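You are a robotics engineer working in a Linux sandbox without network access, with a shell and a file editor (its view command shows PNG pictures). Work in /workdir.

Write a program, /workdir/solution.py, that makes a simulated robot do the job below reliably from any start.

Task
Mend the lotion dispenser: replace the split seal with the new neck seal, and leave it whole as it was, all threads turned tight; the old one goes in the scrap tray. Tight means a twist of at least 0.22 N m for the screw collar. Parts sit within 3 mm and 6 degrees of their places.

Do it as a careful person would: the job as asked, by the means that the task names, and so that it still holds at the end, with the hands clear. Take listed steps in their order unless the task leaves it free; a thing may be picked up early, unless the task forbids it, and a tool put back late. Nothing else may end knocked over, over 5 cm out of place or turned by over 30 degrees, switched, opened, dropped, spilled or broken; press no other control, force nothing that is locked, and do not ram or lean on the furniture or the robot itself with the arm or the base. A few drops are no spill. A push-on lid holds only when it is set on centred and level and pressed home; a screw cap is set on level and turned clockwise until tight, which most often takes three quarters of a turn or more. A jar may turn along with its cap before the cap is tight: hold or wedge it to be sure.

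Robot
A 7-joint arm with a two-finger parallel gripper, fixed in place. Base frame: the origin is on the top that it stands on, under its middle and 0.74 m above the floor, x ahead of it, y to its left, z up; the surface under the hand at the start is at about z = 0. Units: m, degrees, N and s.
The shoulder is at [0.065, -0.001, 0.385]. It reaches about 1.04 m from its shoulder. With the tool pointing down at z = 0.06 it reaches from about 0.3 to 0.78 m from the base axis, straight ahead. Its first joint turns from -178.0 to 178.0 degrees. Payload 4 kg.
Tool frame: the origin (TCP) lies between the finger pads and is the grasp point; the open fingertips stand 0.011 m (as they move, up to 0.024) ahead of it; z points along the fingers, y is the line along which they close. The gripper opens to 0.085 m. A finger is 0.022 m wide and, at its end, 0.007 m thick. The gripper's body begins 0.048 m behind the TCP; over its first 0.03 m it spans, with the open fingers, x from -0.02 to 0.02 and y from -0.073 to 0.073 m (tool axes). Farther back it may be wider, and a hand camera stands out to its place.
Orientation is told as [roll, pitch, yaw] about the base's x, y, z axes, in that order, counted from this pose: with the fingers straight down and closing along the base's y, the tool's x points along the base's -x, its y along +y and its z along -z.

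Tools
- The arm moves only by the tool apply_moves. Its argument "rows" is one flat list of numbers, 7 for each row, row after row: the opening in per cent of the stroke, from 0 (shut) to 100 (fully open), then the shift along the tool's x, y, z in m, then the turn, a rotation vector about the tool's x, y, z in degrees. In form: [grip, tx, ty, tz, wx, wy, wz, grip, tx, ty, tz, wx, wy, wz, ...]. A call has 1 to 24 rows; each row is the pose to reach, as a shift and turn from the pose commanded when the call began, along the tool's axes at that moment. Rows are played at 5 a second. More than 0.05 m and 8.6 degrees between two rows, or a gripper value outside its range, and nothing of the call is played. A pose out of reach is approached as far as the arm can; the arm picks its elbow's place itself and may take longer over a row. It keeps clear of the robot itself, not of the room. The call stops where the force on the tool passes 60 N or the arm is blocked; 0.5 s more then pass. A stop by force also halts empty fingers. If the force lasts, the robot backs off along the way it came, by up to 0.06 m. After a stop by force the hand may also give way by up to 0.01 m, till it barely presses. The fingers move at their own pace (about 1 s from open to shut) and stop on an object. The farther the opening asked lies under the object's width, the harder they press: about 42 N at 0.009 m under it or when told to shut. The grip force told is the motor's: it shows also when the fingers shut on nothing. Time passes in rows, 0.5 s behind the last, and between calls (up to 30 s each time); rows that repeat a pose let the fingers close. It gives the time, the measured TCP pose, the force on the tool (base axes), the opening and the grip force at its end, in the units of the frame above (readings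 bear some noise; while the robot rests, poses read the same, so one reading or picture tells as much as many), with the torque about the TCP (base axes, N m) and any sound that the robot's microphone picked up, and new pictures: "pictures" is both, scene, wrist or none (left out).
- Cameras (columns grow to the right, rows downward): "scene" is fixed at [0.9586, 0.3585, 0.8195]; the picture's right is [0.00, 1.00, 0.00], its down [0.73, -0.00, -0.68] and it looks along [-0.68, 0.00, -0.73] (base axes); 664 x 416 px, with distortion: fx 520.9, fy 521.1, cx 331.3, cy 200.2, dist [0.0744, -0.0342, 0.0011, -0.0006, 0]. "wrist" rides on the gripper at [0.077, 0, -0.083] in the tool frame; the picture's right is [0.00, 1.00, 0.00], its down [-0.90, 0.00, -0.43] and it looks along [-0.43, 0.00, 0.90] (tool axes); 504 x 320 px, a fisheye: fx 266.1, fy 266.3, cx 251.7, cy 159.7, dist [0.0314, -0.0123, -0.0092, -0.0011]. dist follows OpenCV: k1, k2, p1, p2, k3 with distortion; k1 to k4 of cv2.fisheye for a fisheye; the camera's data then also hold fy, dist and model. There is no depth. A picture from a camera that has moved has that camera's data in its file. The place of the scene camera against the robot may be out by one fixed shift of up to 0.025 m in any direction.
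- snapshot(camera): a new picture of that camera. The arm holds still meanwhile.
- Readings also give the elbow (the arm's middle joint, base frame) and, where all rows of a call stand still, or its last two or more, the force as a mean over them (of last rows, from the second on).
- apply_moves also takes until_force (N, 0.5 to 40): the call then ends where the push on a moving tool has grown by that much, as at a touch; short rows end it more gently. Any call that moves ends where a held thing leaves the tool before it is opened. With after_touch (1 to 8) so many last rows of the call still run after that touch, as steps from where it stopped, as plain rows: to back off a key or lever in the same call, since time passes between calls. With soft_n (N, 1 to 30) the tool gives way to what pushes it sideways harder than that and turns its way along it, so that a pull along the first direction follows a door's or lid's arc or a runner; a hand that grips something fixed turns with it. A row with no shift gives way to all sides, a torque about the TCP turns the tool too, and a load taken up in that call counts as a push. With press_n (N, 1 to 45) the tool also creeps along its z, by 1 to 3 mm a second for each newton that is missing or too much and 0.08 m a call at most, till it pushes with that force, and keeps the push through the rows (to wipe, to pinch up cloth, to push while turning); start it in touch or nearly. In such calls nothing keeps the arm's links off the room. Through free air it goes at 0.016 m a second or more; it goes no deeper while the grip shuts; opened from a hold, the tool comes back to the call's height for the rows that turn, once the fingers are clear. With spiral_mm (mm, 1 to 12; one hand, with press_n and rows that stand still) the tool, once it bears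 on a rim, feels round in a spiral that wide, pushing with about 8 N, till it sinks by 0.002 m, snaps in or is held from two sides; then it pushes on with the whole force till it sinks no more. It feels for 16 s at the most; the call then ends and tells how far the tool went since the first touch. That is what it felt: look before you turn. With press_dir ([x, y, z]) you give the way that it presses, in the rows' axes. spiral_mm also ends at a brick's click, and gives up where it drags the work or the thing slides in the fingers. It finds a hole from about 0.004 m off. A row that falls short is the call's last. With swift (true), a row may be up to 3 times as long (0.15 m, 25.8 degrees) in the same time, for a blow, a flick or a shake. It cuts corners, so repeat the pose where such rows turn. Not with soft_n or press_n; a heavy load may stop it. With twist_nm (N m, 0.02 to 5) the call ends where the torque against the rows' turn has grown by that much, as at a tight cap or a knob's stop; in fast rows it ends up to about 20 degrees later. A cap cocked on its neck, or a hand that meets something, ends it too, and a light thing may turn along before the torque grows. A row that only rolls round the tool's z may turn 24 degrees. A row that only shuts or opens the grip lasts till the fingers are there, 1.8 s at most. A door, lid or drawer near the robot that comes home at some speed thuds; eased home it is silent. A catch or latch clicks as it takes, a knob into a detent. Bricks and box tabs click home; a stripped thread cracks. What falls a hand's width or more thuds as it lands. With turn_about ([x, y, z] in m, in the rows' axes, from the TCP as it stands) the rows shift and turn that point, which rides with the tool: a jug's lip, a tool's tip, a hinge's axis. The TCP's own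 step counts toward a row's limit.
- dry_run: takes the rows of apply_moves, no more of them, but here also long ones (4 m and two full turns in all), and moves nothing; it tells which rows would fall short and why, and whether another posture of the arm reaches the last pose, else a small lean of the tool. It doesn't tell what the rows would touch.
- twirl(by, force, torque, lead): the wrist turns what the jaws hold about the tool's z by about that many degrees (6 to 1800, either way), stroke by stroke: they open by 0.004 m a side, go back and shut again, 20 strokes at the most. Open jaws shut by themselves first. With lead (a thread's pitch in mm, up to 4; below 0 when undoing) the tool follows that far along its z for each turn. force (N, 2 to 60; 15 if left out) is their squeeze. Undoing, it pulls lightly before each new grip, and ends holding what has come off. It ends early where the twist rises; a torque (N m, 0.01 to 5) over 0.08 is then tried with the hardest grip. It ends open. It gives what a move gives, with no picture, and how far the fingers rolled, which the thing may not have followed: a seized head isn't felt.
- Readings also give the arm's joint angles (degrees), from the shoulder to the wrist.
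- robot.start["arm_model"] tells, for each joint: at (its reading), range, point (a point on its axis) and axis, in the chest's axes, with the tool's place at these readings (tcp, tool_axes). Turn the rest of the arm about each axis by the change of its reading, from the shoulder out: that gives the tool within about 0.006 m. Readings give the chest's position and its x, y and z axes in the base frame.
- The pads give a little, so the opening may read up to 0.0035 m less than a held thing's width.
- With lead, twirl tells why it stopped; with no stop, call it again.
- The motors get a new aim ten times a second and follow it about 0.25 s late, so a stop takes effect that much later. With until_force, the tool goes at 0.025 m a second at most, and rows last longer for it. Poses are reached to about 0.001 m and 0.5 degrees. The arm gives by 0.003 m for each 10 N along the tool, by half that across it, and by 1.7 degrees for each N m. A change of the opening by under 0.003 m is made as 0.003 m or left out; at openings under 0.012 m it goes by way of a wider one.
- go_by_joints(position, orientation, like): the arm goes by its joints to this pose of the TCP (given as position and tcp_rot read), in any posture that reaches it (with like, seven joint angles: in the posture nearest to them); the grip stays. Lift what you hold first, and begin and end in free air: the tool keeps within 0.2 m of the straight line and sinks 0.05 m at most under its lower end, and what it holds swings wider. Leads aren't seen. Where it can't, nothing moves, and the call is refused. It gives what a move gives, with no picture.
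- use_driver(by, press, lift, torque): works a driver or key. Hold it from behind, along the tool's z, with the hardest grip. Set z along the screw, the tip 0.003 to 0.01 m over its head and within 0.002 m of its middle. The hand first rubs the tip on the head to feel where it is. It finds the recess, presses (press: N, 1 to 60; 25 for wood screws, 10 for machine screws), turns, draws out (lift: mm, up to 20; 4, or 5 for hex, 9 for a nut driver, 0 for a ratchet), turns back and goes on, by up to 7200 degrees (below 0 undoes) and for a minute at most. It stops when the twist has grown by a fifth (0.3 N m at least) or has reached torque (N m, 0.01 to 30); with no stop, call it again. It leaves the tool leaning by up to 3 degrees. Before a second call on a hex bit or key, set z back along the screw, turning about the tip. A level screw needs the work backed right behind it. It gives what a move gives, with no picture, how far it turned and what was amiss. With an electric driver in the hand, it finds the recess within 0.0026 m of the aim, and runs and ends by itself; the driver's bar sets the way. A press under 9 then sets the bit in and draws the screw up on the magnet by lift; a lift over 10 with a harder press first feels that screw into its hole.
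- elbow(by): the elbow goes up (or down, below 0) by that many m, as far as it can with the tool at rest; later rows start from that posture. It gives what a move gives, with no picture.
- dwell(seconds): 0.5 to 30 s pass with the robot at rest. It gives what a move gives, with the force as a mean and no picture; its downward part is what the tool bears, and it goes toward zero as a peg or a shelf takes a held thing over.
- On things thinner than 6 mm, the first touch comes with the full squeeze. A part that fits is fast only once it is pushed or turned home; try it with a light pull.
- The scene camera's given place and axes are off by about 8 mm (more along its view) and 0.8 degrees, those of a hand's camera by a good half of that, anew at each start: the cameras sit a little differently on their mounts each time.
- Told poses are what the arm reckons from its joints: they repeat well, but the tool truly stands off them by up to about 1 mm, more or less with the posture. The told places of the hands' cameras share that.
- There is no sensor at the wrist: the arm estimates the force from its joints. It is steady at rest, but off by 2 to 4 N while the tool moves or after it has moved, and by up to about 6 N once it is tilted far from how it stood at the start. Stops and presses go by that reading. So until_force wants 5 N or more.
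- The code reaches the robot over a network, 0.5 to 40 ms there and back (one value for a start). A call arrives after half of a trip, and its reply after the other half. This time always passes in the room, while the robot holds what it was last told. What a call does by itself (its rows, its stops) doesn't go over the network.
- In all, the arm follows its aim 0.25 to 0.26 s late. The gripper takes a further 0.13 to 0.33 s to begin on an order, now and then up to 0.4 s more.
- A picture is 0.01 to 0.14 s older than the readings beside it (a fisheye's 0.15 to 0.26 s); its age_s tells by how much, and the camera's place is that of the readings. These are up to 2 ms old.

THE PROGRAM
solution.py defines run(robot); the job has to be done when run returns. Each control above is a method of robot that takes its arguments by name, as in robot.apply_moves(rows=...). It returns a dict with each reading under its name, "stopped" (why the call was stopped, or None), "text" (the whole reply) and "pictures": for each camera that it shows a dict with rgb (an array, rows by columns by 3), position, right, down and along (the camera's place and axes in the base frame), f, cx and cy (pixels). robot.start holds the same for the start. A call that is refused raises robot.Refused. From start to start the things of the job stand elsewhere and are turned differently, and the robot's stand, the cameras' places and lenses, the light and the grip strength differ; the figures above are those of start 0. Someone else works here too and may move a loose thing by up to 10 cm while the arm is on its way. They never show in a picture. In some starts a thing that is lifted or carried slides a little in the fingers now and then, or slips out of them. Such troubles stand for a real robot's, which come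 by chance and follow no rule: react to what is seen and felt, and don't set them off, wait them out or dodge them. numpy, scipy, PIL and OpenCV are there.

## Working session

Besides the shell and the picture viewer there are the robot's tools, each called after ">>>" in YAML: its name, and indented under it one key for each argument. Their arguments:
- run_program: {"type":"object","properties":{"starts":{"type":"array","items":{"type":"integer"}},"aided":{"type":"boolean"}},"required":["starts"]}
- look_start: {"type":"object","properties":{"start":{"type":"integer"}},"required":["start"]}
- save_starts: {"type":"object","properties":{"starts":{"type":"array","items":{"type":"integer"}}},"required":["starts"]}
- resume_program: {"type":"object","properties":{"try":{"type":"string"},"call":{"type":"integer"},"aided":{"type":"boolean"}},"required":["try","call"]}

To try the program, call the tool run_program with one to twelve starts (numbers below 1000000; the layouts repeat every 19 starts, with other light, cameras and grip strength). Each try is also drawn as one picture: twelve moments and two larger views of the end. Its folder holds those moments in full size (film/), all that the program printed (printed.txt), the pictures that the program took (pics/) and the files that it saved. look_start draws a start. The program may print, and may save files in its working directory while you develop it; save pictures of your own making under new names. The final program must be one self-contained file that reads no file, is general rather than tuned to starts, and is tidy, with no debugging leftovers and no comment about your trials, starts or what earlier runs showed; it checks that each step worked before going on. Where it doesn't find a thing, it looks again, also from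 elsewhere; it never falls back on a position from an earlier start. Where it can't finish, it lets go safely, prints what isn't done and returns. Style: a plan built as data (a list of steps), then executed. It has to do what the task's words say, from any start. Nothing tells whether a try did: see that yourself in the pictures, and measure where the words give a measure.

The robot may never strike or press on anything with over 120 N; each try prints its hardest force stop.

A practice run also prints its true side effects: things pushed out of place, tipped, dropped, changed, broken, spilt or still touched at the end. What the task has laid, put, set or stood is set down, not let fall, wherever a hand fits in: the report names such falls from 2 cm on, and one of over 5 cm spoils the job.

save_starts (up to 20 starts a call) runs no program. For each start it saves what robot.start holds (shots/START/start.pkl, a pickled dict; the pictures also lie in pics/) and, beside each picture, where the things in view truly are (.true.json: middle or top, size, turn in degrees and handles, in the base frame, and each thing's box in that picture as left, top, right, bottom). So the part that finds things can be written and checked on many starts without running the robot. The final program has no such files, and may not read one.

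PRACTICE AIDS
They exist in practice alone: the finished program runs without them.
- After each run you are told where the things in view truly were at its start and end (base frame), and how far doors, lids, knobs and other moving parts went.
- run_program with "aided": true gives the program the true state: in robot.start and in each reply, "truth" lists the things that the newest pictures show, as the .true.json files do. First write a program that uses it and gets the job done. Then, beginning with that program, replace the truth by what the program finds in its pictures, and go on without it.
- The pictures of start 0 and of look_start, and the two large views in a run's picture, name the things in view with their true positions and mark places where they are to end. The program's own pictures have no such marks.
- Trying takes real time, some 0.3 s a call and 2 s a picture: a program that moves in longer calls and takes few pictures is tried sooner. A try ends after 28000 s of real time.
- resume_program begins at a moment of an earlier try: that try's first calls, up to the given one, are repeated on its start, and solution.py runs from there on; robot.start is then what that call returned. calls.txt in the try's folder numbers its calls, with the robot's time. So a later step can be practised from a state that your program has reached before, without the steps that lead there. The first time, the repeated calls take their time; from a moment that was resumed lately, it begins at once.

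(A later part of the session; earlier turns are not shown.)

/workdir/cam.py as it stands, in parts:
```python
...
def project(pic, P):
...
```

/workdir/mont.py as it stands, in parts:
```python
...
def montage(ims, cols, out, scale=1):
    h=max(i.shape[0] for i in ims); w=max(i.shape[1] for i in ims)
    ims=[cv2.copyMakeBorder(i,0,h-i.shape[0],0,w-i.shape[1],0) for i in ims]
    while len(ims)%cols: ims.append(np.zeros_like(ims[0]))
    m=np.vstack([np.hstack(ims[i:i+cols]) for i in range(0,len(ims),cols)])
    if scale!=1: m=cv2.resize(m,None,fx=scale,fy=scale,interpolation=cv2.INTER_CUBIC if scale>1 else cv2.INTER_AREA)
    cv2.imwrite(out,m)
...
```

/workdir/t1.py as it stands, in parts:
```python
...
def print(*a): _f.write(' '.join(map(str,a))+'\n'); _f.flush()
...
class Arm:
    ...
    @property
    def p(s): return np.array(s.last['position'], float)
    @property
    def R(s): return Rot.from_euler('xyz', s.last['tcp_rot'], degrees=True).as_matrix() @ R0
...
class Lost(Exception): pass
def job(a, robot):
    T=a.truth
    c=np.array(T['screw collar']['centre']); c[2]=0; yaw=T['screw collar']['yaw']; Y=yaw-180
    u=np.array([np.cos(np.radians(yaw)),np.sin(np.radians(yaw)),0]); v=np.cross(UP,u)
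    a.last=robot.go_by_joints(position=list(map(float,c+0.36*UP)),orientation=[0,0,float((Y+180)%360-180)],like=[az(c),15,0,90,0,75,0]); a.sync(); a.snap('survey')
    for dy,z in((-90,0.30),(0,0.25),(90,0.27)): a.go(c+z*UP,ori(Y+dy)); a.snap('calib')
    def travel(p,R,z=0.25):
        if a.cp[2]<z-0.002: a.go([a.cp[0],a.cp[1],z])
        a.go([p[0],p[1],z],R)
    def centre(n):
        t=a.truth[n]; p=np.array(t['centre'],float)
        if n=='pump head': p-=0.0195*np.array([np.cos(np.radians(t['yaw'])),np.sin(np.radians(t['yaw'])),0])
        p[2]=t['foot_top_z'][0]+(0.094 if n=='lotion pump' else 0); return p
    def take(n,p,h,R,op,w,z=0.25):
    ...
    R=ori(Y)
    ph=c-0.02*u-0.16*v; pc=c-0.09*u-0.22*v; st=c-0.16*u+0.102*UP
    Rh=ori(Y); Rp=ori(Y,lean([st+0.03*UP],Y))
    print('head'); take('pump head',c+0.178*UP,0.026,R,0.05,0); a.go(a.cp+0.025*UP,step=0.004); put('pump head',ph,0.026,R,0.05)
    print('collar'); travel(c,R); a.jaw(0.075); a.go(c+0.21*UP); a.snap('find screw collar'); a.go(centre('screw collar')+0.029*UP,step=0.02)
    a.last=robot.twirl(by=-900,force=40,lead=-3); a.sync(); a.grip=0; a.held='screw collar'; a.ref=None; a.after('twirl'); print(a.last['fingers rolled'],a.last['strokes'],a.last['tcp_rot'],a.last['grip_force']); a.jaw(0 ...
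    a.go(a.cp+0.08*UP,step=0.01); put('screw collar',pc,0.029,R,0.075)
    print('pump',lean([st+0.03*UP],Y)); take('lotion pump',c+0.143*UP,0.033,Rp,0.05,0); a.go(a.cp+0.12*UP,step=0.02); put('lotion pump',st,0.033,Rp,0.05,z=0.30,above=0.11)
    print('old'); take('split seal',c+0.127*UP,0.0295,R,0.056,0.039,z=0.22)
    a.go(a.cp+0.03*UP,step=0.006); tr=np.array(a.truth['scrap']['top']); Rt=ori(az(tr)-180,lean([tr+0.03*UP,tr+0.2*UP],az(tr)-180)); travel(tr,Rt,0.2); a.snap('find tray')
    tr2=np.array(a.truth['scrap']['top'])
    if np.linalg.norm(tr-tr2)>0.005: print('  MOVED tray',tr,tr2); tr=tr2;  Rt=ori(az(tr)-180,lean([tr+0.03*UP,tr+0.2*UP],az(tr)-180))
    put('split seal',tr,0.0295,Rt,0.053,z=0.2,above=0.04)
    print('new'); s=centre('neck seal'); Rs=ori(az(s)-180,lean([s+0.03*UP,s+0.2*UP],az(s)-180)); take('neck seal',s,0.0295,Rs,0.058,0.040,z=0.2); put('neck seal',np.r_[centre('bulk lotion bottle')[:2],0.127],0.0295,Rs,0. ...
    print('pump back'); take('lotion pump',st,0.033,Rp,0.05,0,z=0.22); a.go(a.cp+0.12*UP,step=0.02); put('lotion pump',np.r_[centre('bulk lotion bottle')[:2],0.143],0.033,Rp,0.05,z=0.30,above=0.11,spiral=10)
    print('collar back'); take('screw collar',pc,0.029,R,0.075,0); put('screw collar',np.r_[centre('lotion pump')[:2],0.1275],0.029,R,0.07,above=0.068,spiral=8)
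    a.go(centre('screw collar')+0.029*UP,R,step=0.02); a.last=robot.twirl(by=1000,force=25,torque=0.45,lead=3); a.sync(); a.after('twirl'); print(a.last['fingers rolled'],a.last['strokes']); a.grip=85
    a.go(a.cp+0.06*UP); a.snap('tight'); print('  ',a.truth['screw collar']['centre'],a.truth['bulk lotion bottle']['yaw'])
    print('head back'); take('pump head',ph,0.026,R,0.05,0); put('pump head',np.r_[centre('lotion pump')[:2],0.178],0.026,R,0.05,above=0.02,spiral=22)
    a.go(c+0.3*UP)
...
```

View /workdir/v/m.png

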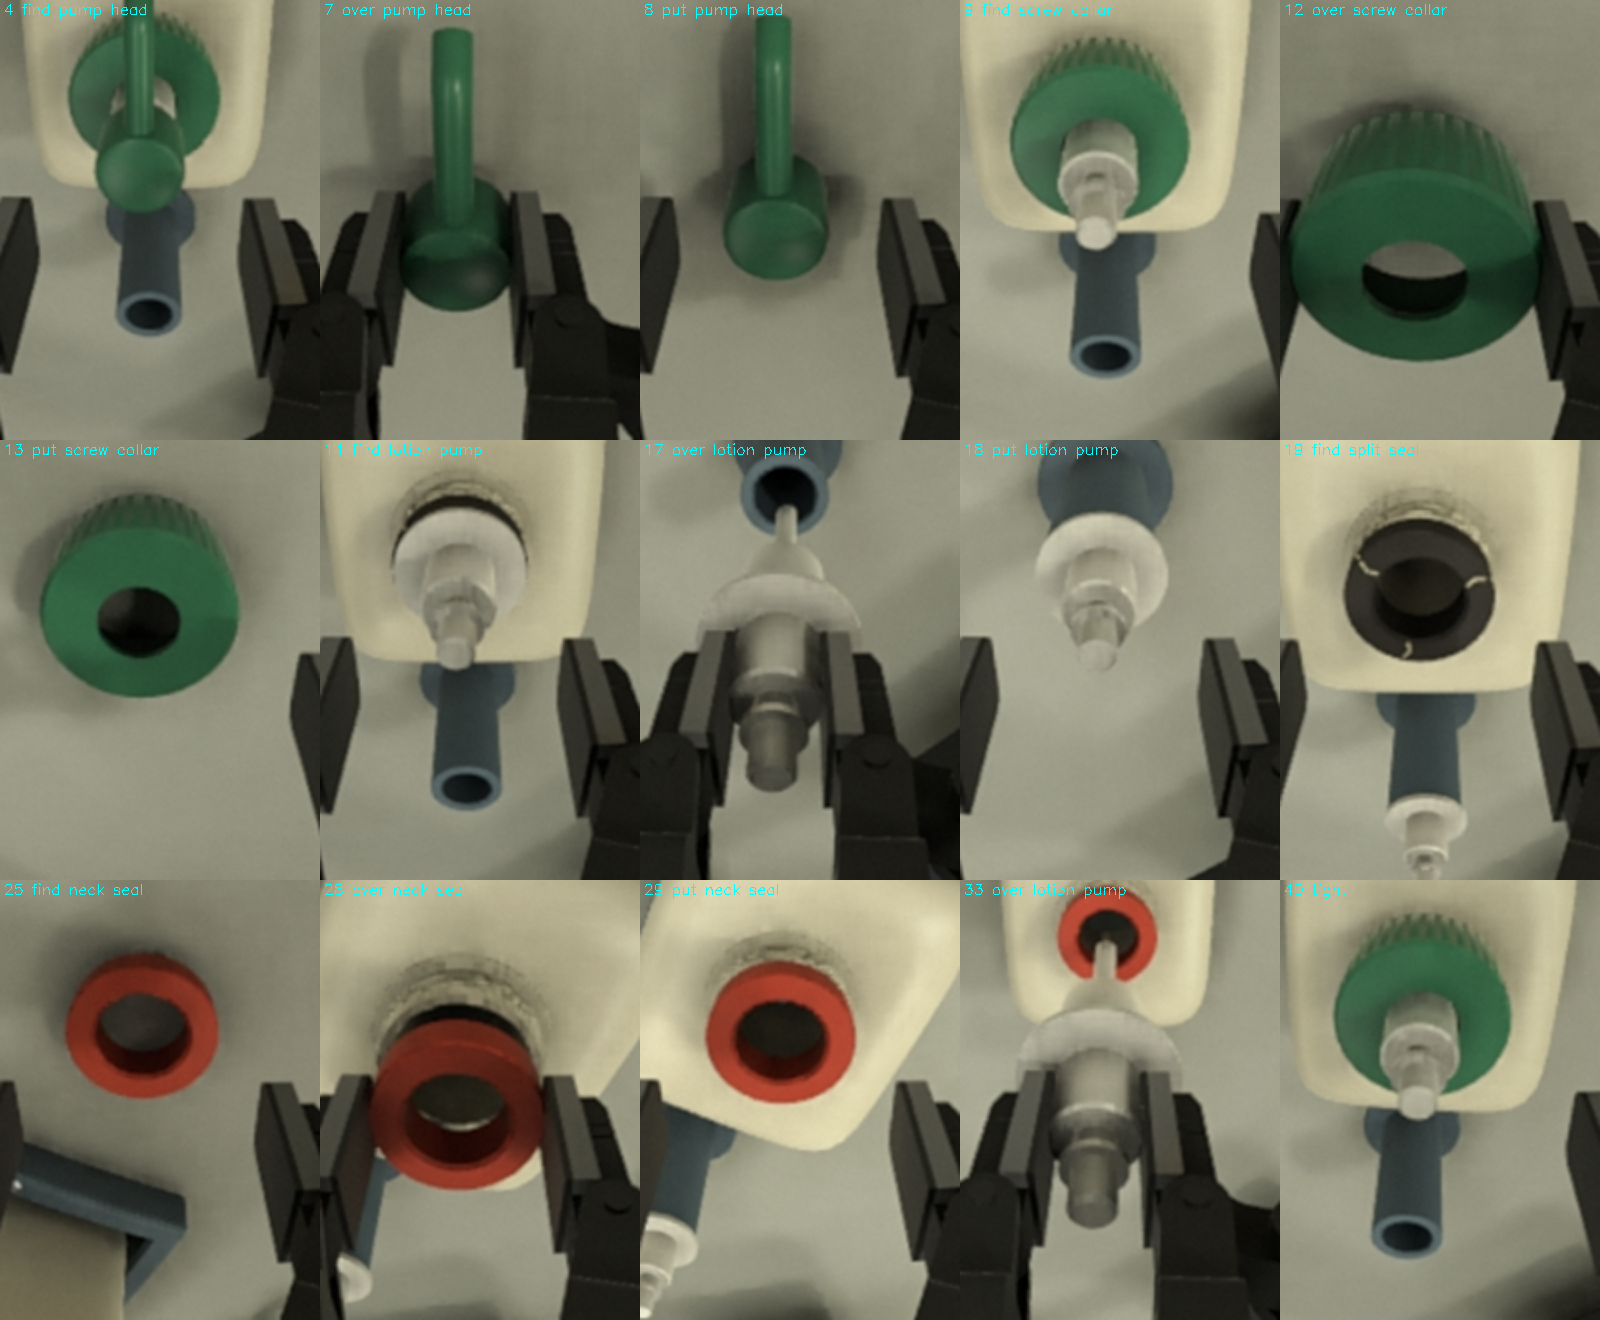

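```bash
cd /workdir && cat > colstat.py <<'E'
import pickle,cv2,numpy as np,glob
from cam import project
import collections
S=collections.defaultdict(list)
def px(pic,P):
    uv=project(pic,np.array(P,float)); 
    if not(2<uv[0]<pic['rgb'].shape[1]-3 and 2<uv[1]<pic['rgb'].shape[0]-3): return None
    c,r=int(round(uv[0])),int(round(uv[1])); return pic['rgb'][r-1:r+2,c-1:c+2].reshape(-1,3).mean(0)
ims=[]
for f in sorted(glob.glob('runs/01[56]_start*/log.pkl')):
    log=pickle.load(open(f,'rb'))
    for i in (0,):
        rgb=log[i]['pic']['rgb']; print(f,np.median(rgb.reshape(-1,3),axis=0),np.median(rgb[20:200,100:400].reshape(-1,3),axis=0))
# chroma scatter
import itertools
def chroma(rgb):
    x=np.log(rgb.astype(np.float32)+6); return x[...,0]-x[...,1], x[...,2]-x[...,1]
tiles=[]
for f in sorted(glob.glob('runs/01[56]_start*/log.pkl'))[:8]:
    log=pickle.load(open(f,'rb')); H=np.zeros((300,400))
    for e in log[:14]:
        a,b=chroma(cv2.GaussianBlur(e['pic']['rgb'],(0,0),0.8)); m=e['pic']['rgb'].max(-1)>35
        a0,b0=np.median(a[m]),np.median(b[m])
        H+=np.histogram2d((b-b0)[m],(a-a0)[m],bins=(300,400),range=((-2,1),(-1.5,2.5)))[0]
    t=cv2.applyColorMap((np.log1p(H)/np.log1p(H.max())*400).clip(0,255).astype(np.uint8),cv2.COLORMAP_INFERNO)[::-1].copy()
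    for k in range(-2,5): t[:,150+50*k:151+50*k][::4]=255
    for k in range(0,6): t[50*k][::4]=255
    tiles.append(t)
from mont import montage
montage(tiles,4,'v/m.png')
E
python3 colstat.py
```

```text
runs/015_start8/log.pkl [123. 123. 108.] [139. 138. 120.]
runs/016_start0/log.pkl [139. 134. 113.] [159. 152. 131.]
runs/016_start1/log.pkl [165. 162. 146.] [184. 180. 163.]
runs/016_start12/log.pkl [124. 118. 100.] [138. 133. 112.]
runs/016_start13/log.pkl [120. 120. 111.] [128. 128. 120.]
runs/016_start2/log.pkl [123. 128. 112.] [137. 144. 126.]
runs/016_start3/log.pkl [140. 137. 121.] [159. 155. 139.]
runs/016_start5/log.pkl [131. 125. 107.] [146. 141. 121.]
runs/016_start6/log.pkl [147. 139. 119.] [162. 153. 131.]
runs/016_start7/log.pkl [127. 131. 119.] [141. 144. 133.]
runs/016_start9/log.pkl [135. 134. 115.] [147. 147. 127.]
```

View /workdir/v/m.png

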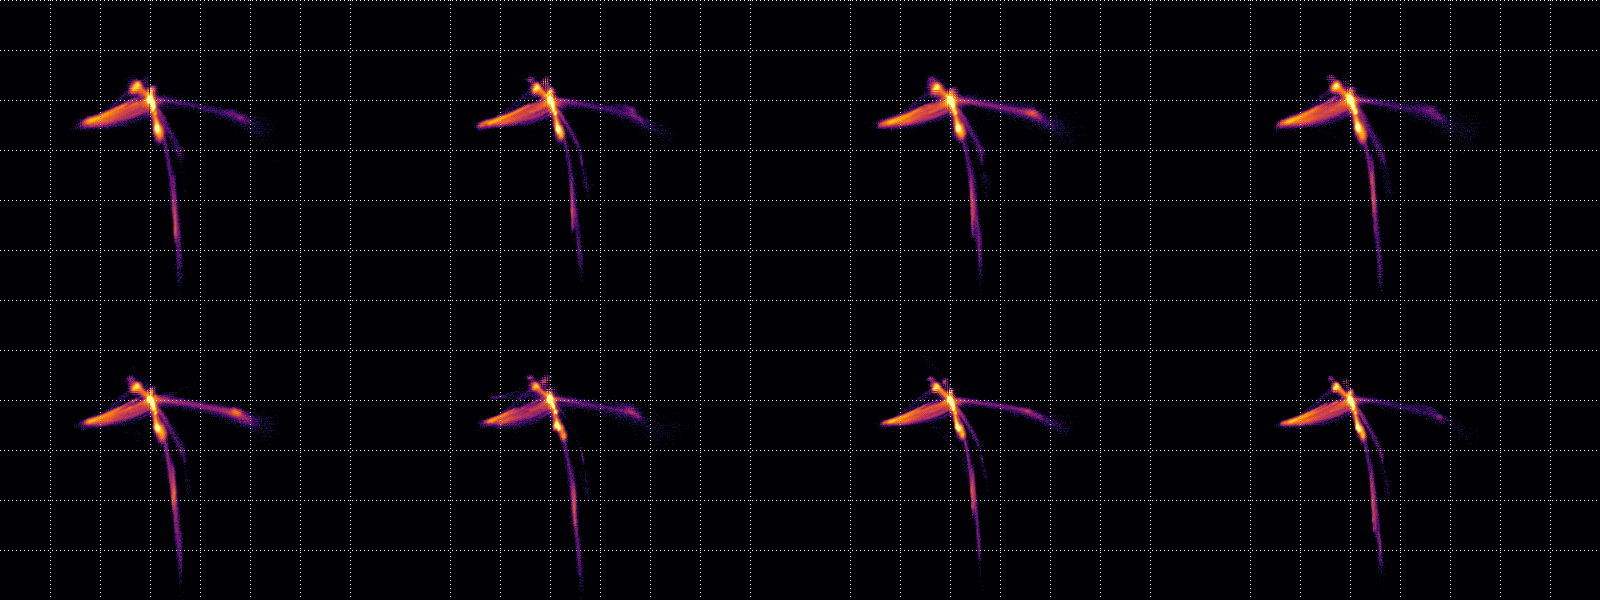

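```bash
cd /workdir && mkdir -p src && cat > src/a_vis.py <<'E'
import cv2
import numpy as np
from scipy.spatial.transform import Rotation

MM = 0.001
X, Y, UP = np.eye(3)


# ---------------------------------------------------------------- geometry

def turn(vector):
    """Rotation matrix of a rotation vector in degrees."""
    return Rotation.from_rotvec(np.array(vector, float), degrees=True).as_matrix()


def turn_of(matrix):
    return Rotation.from_matrix(matrix).as_rotvec(degrees=True)


def unit(v):
    return v / np.maximum(np.linalg.norm(v, axis=-1, keepdims=True), 1e-12)


def wrap(angle):
    return (angle + 180) % 360 - 180


def heading(v):
    return np.degrees(np.arctan2(v[1], v[0]))


def angle_between(a, b):
    return np.degrees(np.arctan2(np.linalg.norm(np.cross(a, b)), np.dot(a, b)))


def swing(a, b):
    """The least rotation that takes direction a to direction b."""
    axis = np.cross(a, b)
    if np.linalg.norm(axis) < 1e-9:
        axis = np.cross(a, X if abs(a[0]) < 0.9 else Y)
    return turn(unit(axis) * angle_between(a, b))


class Pose:
    """A rigid placement: rotation R, then shift p."""

    def __init__(self, p=(0, 0, 0), R=np.eye(3)):
        self.p, self.R = np.array(p, float), np.array(R, float)

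    def __mul__(self, other):
        return Pose(self.apply(other.p), self.R @ other.R)

    def inverse(self):
        return Pose(-self.p @ self.R, self.R.T)

    def apply(self, points):
        return points @ self.R.T + self.p

    def local(self, points):
        return (points - self.p) @ self.R

    def shifted(self, by):
        return Pose(self.p + by, self.R)

    def turned(self, R, about):
        return Pose(about + R @ (self.p - about), R @ self.R)

    @property
    def axis(self):
        return self.R[:, 2]

    @property
    def tilt(self):
        return angle_between(self.axis, UP)

    @property
    def yaw(self):
        return heading(self.R[:, 0])


def upright(p, z=None, yaw=0.0):
    return Pose([p[0], p[1], p[2] if z is None else z], turn(UP * yaw))


# ---------------------------------------------------------------- shapes of the things

class Lathe:
    """A solid of revolution. The outline is (radius, height) in mm, counter-clockwise."""
    CELL = 0.25

    def __init__(self, outline, colour, place=Pose(), rims=True):
        self.outline, self.colour, self.place, self.rims = np.array(outline, float) * MM, colour, place, rims
        side = np.roll(self.outline, -1, 0) - self.outline
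        self.normals = unit(np.c_[side[:, 1], -side[:, 0]])
        self.low = self.outline[:, 1].min() - 2 * MM
        cells = (self.outline - [0, self.low]) / (self.CELL * MM)
        mask = np.zeros((int(cells[:, 1].max()) + 8, int(cells[:, 0].max()) + 8), np.uint8)
        cv2.fillPoly(mask, [np.round(cells).astype(np.int32)], 1)
        self.mask = cv2.erode(mask, np.ones((5, 5), np.uint8)) > 0

    def contains(self, points):
        q = self.place.local(points)
        col = np.hypot(q[..., 0], q[..., 1]) / (self.CELL * MM) + 0.5
        row = (q[..., 2] - self.low) / (self.CELL * MM) + 0.5
        return self.mask[np.clip(row, 0, self.mask.shape[0] - 1).astype(int),
                         np.clip(col, 0, self.mask.shape[1] - 1).astype(int)]

    @staticmethod
    def spin(r, z, phi):
        r, z, phi = np.broadcast_arrays(r, z, phi)
        return np.c_[r * np.cos(phi), r * np.sin(phi), z]

    def edges(self, eye, gap):
        """Edge points facing an eye: place, tangent, outward normal, and whether it is outline."""
        eye = self.place.local(eye)
        found = []
        for i, (r, z) in enumerate(self.outline):
            before, after = self.normals[i - 1], self.normals[i]
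            if r > 0 and self.rims:
                phi = np.linspace(0, 2 * np.pi, max(8, int(2 * np.pi * r / gap)), endpoint=False)
                at = self.spin(r, z, phi)
                a, b = (np.sum(self.spin(*n, phi) * (eye - at), 1) > 0 for n in (before, after))
                convex = before[0] * after[1] - before[1] * after[0] > 0
                keep = (a != b) & convex | a & b & (before @ after < 0.75)
                found.append(np.c_[at, self.spin(1, 0, phi + np.pi / 2), self.spin(*(before + after), phi), a != b][keep])
            r2, z2 = self.outline[(i + 1) % len(self.outline)]
            if after[0] > 0.2:
                cos = (after[0] * r - after[1] * (eye[2] - z)) / (after[0] * np.hypot(*eye[:2]) + 1e-12)
                count = int(np.hypot(r2 - r, z2 - z) / gap + 0.5)
                if abs(cos) < 1 and count:
                    s = np.tile((np.arange(count) + 0.5) / count, 2)
                    phi = np.arctan2(eye[1], eye[0]) + np.arccos(cos) * np.repeat([1, -1], count)
                    found.append(np.c_[self.spin(r + s * (r2 - r), z + s * (z2 - z), phi),
                                       unit(self.spin(r2 - r, z2 - z, phi)), self.spin(*after, phi), s > 0])
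        e = np.vstack(found) if found else np.zeros((0, 10))
        return self.place.apply(e[:, :3]), e[:, 3:6] @ self.place.R.T, e[:, 6:9] @ self.place.R.T, e[:, 9] > 0

    def skin(self, gap):
        """Points all over the surface."""
        found = []
        for a, b in zip(self.outline, np.roll(self.outline, -1, 0)):
            for r, z in np.linspace(a, b, int(np.linalg.norm(b - a) / gap) + 1, endpoint=False):
                found.append(self.spin(r, z, np.linspace(0, 2 * np.pi, int(2 * np.pi * r / gap) + 1, endpoint=False)))
        return self.place.apply(np.vstack(found))


def rod(a, b, radius, colour, rims=True):
    """A round bar between two points given in mm."""
    a, b = np.array(a, float), np.array(b, float)
    length = np.linalg.norm(b - a)
    return Lathe([(0, 0), (radius, 0), (radius, length), (0, length)], colour, Pose(a * MM, swing(UP, unit(b - a))), rims)


def seal_shape(colour):
    return [Lathe([(13.5, 0), (18, 0), (18, 6), (22.5, 6), (22.5, 16), (13.5, 16)], colour)]


SHAPES = {
    'head': [Lathe([(0, 12), (4.8, 12), (4.8, 0), (13, 0), (13, 20), (11.5, 22), (0, 22)], 'green'),
             rod((10, 0, 16), (43, 0, 16), 4, 'green', rims=False), rod((43, 0, 16), (50, 0, 11), 4, 'green')],
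    'collar': [Lathe([(24, 0), (28, 0), (28, 28.5), (12, 28.5), (12, 25), (24, 25)], 'green')],
    'pump': [Lathe([(0, -94), (3, -94), (3, -45), (12, -30), (12, 0), (21.5, 0), (21.5, 3), (11, 3), (11, 27),
                    (7.5, 27), (7.5, 35), (4.5, 35), (4.5, 47), (0, 47)], 'white')],
    'old seal': seal_shape('black'),
    'new seal': seal_shape('red'),
    'stand': [Lathe([(0, 0), (35, 0), (35, 6), (20.5, 6), (20.5, 102), (14.5, 102), (14.5, 6), (0, 6)], 'blue')],
    'neck': [Lathe([(19, 110), (23, 110), (23, 133), (19, 133)], 'cream')],
}


# ---------------------------------------------------------------- pictures

def ramp(x, low, high):
    return np.clip((x - low) / (high - low), 0, 1)


class Camera:
    """What is learnt of one camera: how it sits on its mount, and how it shows the grey table."""

    def __init__(self):
        self.mount, self.grey = Pose(), None


class View:
    """One picture, with where the hand was when it was taken."""

    def __init__(self, picture, camera, hand=None, opening=0.085):
        self.camera, self.hand, self.opening = camera, hand, opening
        self.fisheye, self.dist = picture['model'] == 'fisheye', np.array(picture['dist'], float)
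        self.focal, self.centre = np.array([picture['f'], picture['fy']]), np.array([picture['cx'], picture['cy']])
        axes = np.column_stack([picture['right'], picture['down'], picture['along']])
        self.told = Pose(picture['position'], Rotation.from_matrix(axes).as_matrix())
        rgb = np.asarray(picture['rgb']).astype(np.float32)
        self.size = np.array(rgb.shape[1::-1])
        self.tone = np.sqrt(cv2.GaussianBlur(rgb, (0, 0), 0.6) + 10)
        log = np.log(cv2.GaussianBlur(rgb, (0, 0), 0.9) + 6)
        self.light = log.mean(2)
        self.chroma = log[..., [0, 2]] - log[..., [1]]
        self.maps = {}

    @property
    def eye(self):
        return self.told * self.camera.mount

    def learn_grey(self):
        self.camera.grey = np.median(self.chroma[self.light > np.median(self.light)], axis=0)

    def colour(self, name):
        """How much each pixel looks like that colour, from 0 to 1."""
        if name not in self.maps:
            a, b = np.moveaxis(self.chroma - self.camera.grey, 2, 0)
            light = self.light - np.percentile(self.light, 75)
            self.maps[name] = np.float32({
                'green': lambda: ramp(-a - 1.5 * np.maximum(b, 0) - 0.3 * np.minimum(b, 0), 0.1, 0.3) * ramp(-a, 0.05, 0.15),
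                'red': lambda: ramp(a + 0.4 * np.minimum(b, 0), 0.2, 0.45),
                'yellow': lambda: ramp(-b - a, 0.4, 0.65),
                'blue': lambda: ramp(b - a, 0.1, 0.2) * ramp(b, 0, 0.06) * ramp(-light, 0.1, 0.3),
                'black': lambda: ramp(-light, 0.6, 0.95) * ramp(-np.hypot(a, b), -0.4, -0.25),
                'cream': lambda: ramp(-b, 0.04, 0.1) * ramp(b, -0.4, -0.3) * ramp(a, -0.12, -0.05) * ramp(light, -0.5, -0.25),
                'white': lambda: ramp(self.light - cv2.medianBlur(np.uint8(self.light * 45), 41) / 45, 0.03, 0.15)
                * ramp(-np.hypot(a, b), -0.14, -0.08),
            }[name]())
        return self.maps[name]

    def project(self, points, eye=None):
        x, y, z = np.moveaxis((eye or self.eye).local(points), -1, 0)
        k = self.dist
        if self.fisheye:
            r = np.maximum(np.hypot(x, y), 1e-12)
            angle = np.arctan2(r, z)
            scale = angle * np.polyval(np.r_[k[::-1], 1], np.minimum(angle, 1.3) ** 2) / r
            flat = x * scale, y * scale
        else:
            x, y = x / np.maximum(z, 1e-3), y / np.maximum(z, 1e-3)
            r2 = np.minimum(x * x + y * y, 1.0)
            scale = 1 + r2 * (k[0] + r2 * (k[1] + r2 * k[4]))
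            flat = (x * scale + 2 * k[2] * x * y + k[3] * (r2 + 2 * x * x),
                    y * scale + 2 * k[3] * x * y + k[2] * (r2 + 2 * y * y))
        return self.centre + self.focal * np.stack(flat, -1)

    def on_level(self, pixels, z):
        """Where the rays through these pixels meet the level z."""
        matrix = np.array([[self.focal[0], 0, self.centre[0]], [0, self.focal[1], self.centre[1]], [0, 0, 1]])
        undistort = cv2.fisheye.undistortPoints if self.fisheye else cv2.undistortPoints
        flat = undistort(np.array(pixels, float).reshape(-1, 1, 2), matrix, self.dist).reshape(-1, 2)
        ray = np.c_[flat, np.ones(len(flat))] @ self.eye.R.T
        return self.eye.p + ray * ((z - self.eye.p[2]) / np.minimum(ray[:, 2], -1e-3))[:, None]

    def shows(self, pixels, margin=3):
        return np.all((pixels > margin) & (pixels < self.size - 1 - margin), axis=-1)

    def in_fingers(self, points):
        x, y, z = np.moveaxis(self.hand.local(points), -1, 0)
        tip, half = fingertip(self.opening), self.opening / 2
        pad = (abs(x) < 0.0125) & (abs(y) > half - 0.001) & (abs(y) < half + 0.010) & (z < tip + 0.001)
        link = (abs(x) < 0.015) & (abs(y) > half + 0.002) & (abs(y) < half + 0.02 + 0.9 * (tip - 0.02 - z)) & (z < tip - 0.016)
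        return pad | link | (abs(x) < 0.021) & (abs(y) < 0.075) & (z < tip - 0.043) & ((abs(y) > half - 0.004) | (z < -0.046))


def sample(image, pixels):
    pixels = np.float32(pixels)
    return cv2.remap(image, pixels[..., 0], pixels[..., 1], cv2.INTER_LINEAR, borderMode=cv2.BORDER_REPLICATE)


def fingertip(opening):
    """How far the fingertips stand ahead of the TCP at this opening."""
    return np.sqrt(0.0575 ** 2 - (0.037 - (0.085 - opening) / 2) ** 2) - 0.033


# ---------------------------------------------------------------- fitting shapes to pictures

class Body:
    """A thing at a pose. slack: how far it may be off, in mm along and degrees about the given axes."""

    def __init__(self, name, pose, slack=(0,) * 6, axes=np.eye(3), pivot=(0, 0, 0)):
        self.name, self.shape, self.start, self.axes = name, SHAPES[name], pose, axes
        self.slack, self.offset, self.pivot = np.array(slack, float), np.zeros(6), pose.apply(np.array(pivot, float))

    def at(self, offset):
        return self.start.turned(turn(self.axes @ offset[3:]), self.pivot).shifted(self.axes @ offset[:3] * MM)

    @property
    def pose(self):
        return self.at(self.offset)

    def contains(self, points):
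        local = self.pose.local(points)
        return np.any([piece.contains(local) for piece in self.shape], axis=0)


RAY_STEPS = np.r_[np.arange(1, 12, 1.0), np.arange(12, 40, 2.0), np.arange(40, 170, 5.0)][:, None] * MM


class Trace:
    """The edges that a body should show in a view."""

    def __init__(self, view, body, others=(), spacing=3.0):
        pose, eye = body.pose, view.eye.p
        gap = spacing * np.linalg.norm(pose.p - eye) / view.focal[0]
        at, along, out, outline = (np.concatenate(e) for e in zip(*(s.edges(pose.local(eye), gap) for s in body.shape)))
        world = pose.apply(at)
        pixels = view.project(world)
        toward = eye - world
        ray = world[:, None] + unit(toward)[:, None] * np.minimum(RAY_STEPS, np.linalg.norm(toward, axis=1)[:, None, None])
        own = ~body.contains(ray).any(1) & (world[:, 2] > -2 * MM)
        seen = own & view.shows(pixels)
        for other in others:
            if other is not body:
                seen &= ~other.contains(ray).any(1)
        if view.hand is not None:
            seen &= ~view.in_fingers(ray).any(1)
        self.share = seen.sum() / max(own.sum(), 1)
        self.at, self.pixels, world = at[seen], pixels[seen], world[seen]
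        tangent = unit(view.project(world + along[seen] @ pose.R.T * 1e-4) - self.pixels)
        normal = np.c_[tangent[:, 1], -tangent[:, 0]]
        outward = out[seen] @ pose.R.T * 1e-4
        self.normal = normal * np.sign(np.sum(normal * (view.project(world + outward) - self.pixels), 1) + 1e-12)[:, None]
        self.outline = outline[seen]
        self.view, self.body = view, body

    def across(self, image, offsets):
        return sample(image, self.pixels[:, None] + self.normal[:, None] * np.asarray(offsets, float)[:, None])

    def contrast(self, offsets):
        """Edge strength along each normal."""
        step = self.across(self.view.tone, offsets + 0.6) - self.across(self.view.tone, offsets - 0.6)
        return np.sqrt(np.mean(step ** 2, axis=2))

    def pull(self, reach):
        """For each point, how far along its normal the picture's edge lies, and how sure that is."""
        offsets = np.linspace(-1, 1, 41) * (2.5 * reach + 1)
        strength = self.contrast(offsets)
        crest = (strength[:, 1:-1] >= strength[:, :-2]) & (strength[:, 1:-1] > strength[:, 2:])
        a, b, c = strength[:, :-2], strength[:, 1:-1], strength[:, 2:]
        place = offsets[1:-1] + (offsets[1] - offsets[0]) * 0.5 * (a - c) / np.minimum(a - 2 * b + c, -1e-9) * crest
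        weight = crest * b ** 2 / (b ** 2 + 0.3 ** 2) * np.sqrt(b) * np.exp(-0.5 * (place / reach) ** 2)
        total = weight.sum(1) + 1e-9
        mean = (weight * place).sum(1) / total
        spread = (weight * (place - mean[:, None]) ** 2).sum(1) / total
        return mean, total / (total + 0.25) / (spread + 0.3 + 0.15 * reach ** 2)


def fit(bodies, views, reaches=(3, 2, 1.5, 1, 0.8, 0.8), calibrate=False):
    """Moves the bodies, within their slack, till their edges lie on those in the views."""
    movers = [b for b in bodies if b.slack.any()]
    camera = views[0].camera
    slack = np.concatenate([b.slack for b in movers] + [np.array([6, 6, 6, 1, 1, 1]) * calibrate])
    free, mount = slack > 0, np.r_[camera.mount.p / MM, turn_of(camera.mount.R)]
    nudges = np.eye(6) * 0.05
    for reach in reaches:
        state = np.concatenate([b.offset for b in movers] + [mount])
        normal = np.diag(1 / np.maximum(slack, 1e-6) ** 2)
        right = -normal @ state
        for view in views:
            for i, body in enumerate(movers):
                trace = Trace(view, body, bodies)
                if len(trace.at) < 5:
                    continue
                miss, weight = trace.pull(reach)
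                slope = np.zeros((len(miss), len(slack)))
                for k in np.flatnonzero(body.slack):
                    moved = view.project(body.at(body.offset + nudges[k]).apply(trace.at))
                    slope[:, 6 * i + k] = np.sum((moved - trace.pixels) * trace.normal, 1) / 0.05
                for k in range(6 * calibrate):
                    m = mount + nudges[k]
                    moved = view.project(body.pose.apply(trace.at), view.told * Pose(m[:3] * MM, turn(m[3:])))
                    slope[:, k - 6] = np.sum((moved - trace.pixels) * trace.normal, 1) / 0.05
                normal += slope.T @ (slope * weight[:, None]) / 4
                right += slope.T @ (weight * miss) / 4
        state[free] += np.linalg.solve(normal[np.ix_(free, free)], right[free])
        for i, body in enumerate(movers):
            body.offset = state[6 * i:6 * i + 6]
        if calibrate:
            mount = state[-6:]
            camera.mount = Pose(mount[:3] * MM, turn(mount[3:]))
E
cat > dv.py <<'E'
import pickle, glob, sys, time
exec(open('src/a_vis.py').read())
from mont import montage
NAME={'pump head':'head','screw collar':'collar','lotion pump':'pump','split seal':'old seal','neck seal':'new seal'}
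def tpose(t):
    p=np.array(t['centre'],float); n=t['name']
    if n=='pump head': p-=0.0195*np.array([np.cos(np.radians(t['yaw'])),np.sin(np.radians(t['yaw'])),0])
    p[2]=t['foot_top_z'][0]+(0.094 if n=='lotion pump' else 0); return upright(p,yaw=t['yaw'])
def mkview(e,cam):
    v=View(e['pic'],cam,Pose(e['p'],e['R']) if e['cam']=='wrist' else None,e['width']); v.rgb=e['pic']['rgb']; v.truth={t['name']:t for t in e.get('truth') or []}; v.tag=e['tag']; return v
def draw(v,bodies,k=4,box=None,pad=12,size=None,only=None):
    tr=[Trace(v,b,bodies) for b in bodies if only is None or b.name in only]
    if box is None:
        px=np.vstack([t.pixels for t in tr]); box=np.r_[np.maximum(px.min(0)-pad,0),px.max(0)+pad].astype(int) if len(px) else np.r_[0,0,100,100]
    im=v.rgb[box[1]:box[3],box[0]:box[2],::-1]
    if size: k=min(size[0]/im.shape[1],size[1]/im.shape[0])
    im=cv2.resize(im,None,fx=k,fy=k,interpolation=cv2.INTER_CUBIC)
    for t in tr:
        for p,o in zip(t.pixels,t.outline):
            cv2.circle(im,tuple(np.round(((p-box[:2]+0.5)*k-0.5)*16).astype(int)),14,(255,0,255) if o else (0,255,255),-1,cv2.LINE_AA,4)
    cv2.putText(im,getattr(v,'tag',''),(2,12),0,0.45,(255,255,0),1)
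    return im
E
cat > e1.py <<'E'
from dv import *
ims=[]
for f in sorted(glob.glob('runs/01[56]_start*/log.pkl')):
    log=pickle.load(open(f,'rb')); cam=Camera(); V=[mkview(e,cam) for e in log[:6]]; V[0].learn_grey()
    T=V[2].truth; c=tpose(T['screw collar']); h=tpose(T['pump head'])
    B=[Body('collar',c,(10,10,0,0,0,0)),Body('head',h,(10,10,0,0,0,10)),Body('stand',upright(c.apply(np.array([-0.16,0,0])),0),(10,10,0,0,0,0)),Body('pump',upright(c.p,0.143))]
    t0=time.time(); fit(B,V[:5],(8,8,6,5,4,3,2,2,1.5,1,0.8,0.8),calibrate=True)
    print(f[5:16],np.round(cam.mount.p*1000,1),np.round(turn_of(cam.mount.R),2),[np.round(b.offset[b.slack>0],1) for b in B[:3]],round(time.time()-t0,1))
    if len(ims)<6: ims+= [draw(V[i],B,size=(530,500),only=('collar','head','stand')) for i in (1,3,4)]
montage(ims,3,'v/m.png')
E
python3 e1.py
```

```text
015_start8/ [ 0.5  1.3 12.9] [-0.5  -0.11 -0.13] [array([0.9, 0.3]), array([0.2, 0. , 0.3]), array([-0.8,  0.1])] 0.8
016_start0/ [ 3.2  4.9 -8.6] [-0.46  0.15  0.72] [array([0.6, 1.6]), array([ 0.6,  1.1, -0.4]), array([-2.3,  1.6])] 0.8
016_start1/ [ 2.6 -0.2  0. ] [-0.36  0.06  0.77] [array([ 0.1, -0.2]), array([-0.3, -0. , -0.2]), array([-2.6,  1.4])] 0.8
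016_start12 [ 3.4  6.6 -5.6] [-0.3   0.24 -0.32] [array([2.4, 0.4]), array([2. , 0.1, 0.3]), array([ 1.2, -1.6])] 0.9
016_start13 [-0.6  0.  -8.5] [ 0.33 -0.46  1.02] [array([-0.5,  0.3]), array([-1.2, -0. , -0.9]), array([-2.4,  3. ])] 0.9
016_start2/ [-0.  -2.1 -4.2] [-0.44  0.4   0.24] [array([-0.4,  0.3]), array([-0.5,  0. , -0.4]), array([-3.3, -0.5])] 0.9
016_start3/ [ 2.8 -1.1 -7.5] [-0.43 -0.54 -0.66] [array([ 1. , -0.1]), array([ 0.8, -0.7,  0.4]), array([ 0.2, -1.6])] 0.8
016_start5/ [ 0.2  3.4 -1.7] [0.29 0.56 0.09] [array([0.6, 0.8]), array([ 0.2,  0.2, -0.1]), array([-0.7, -0.7])] 0.8
016_start6/ [ 2.2 -0.3  6.7] [-0.42  0.08 -0.04] [array([ 0.2, -1.1]), array([-0.6, -1.4,  0.3]), array([-2. , -1.6])] 0.9
016_start7/ [ 1.7 -0.4 -0.3] [-0.61  0.42  0.04] [array([ 0.7, -1.5]), array([ 0.2, -1.2,  0.4]), array([-1.3, -2.1])] 0.9
016_start9/ [ 6.  -4.1 -5.7] [-0.61  0.02  0.08] [array([1. , 0.7]), array([ 0.8, -0.1, -0.3]), array([-1.4, -0.6])] 0.9
```

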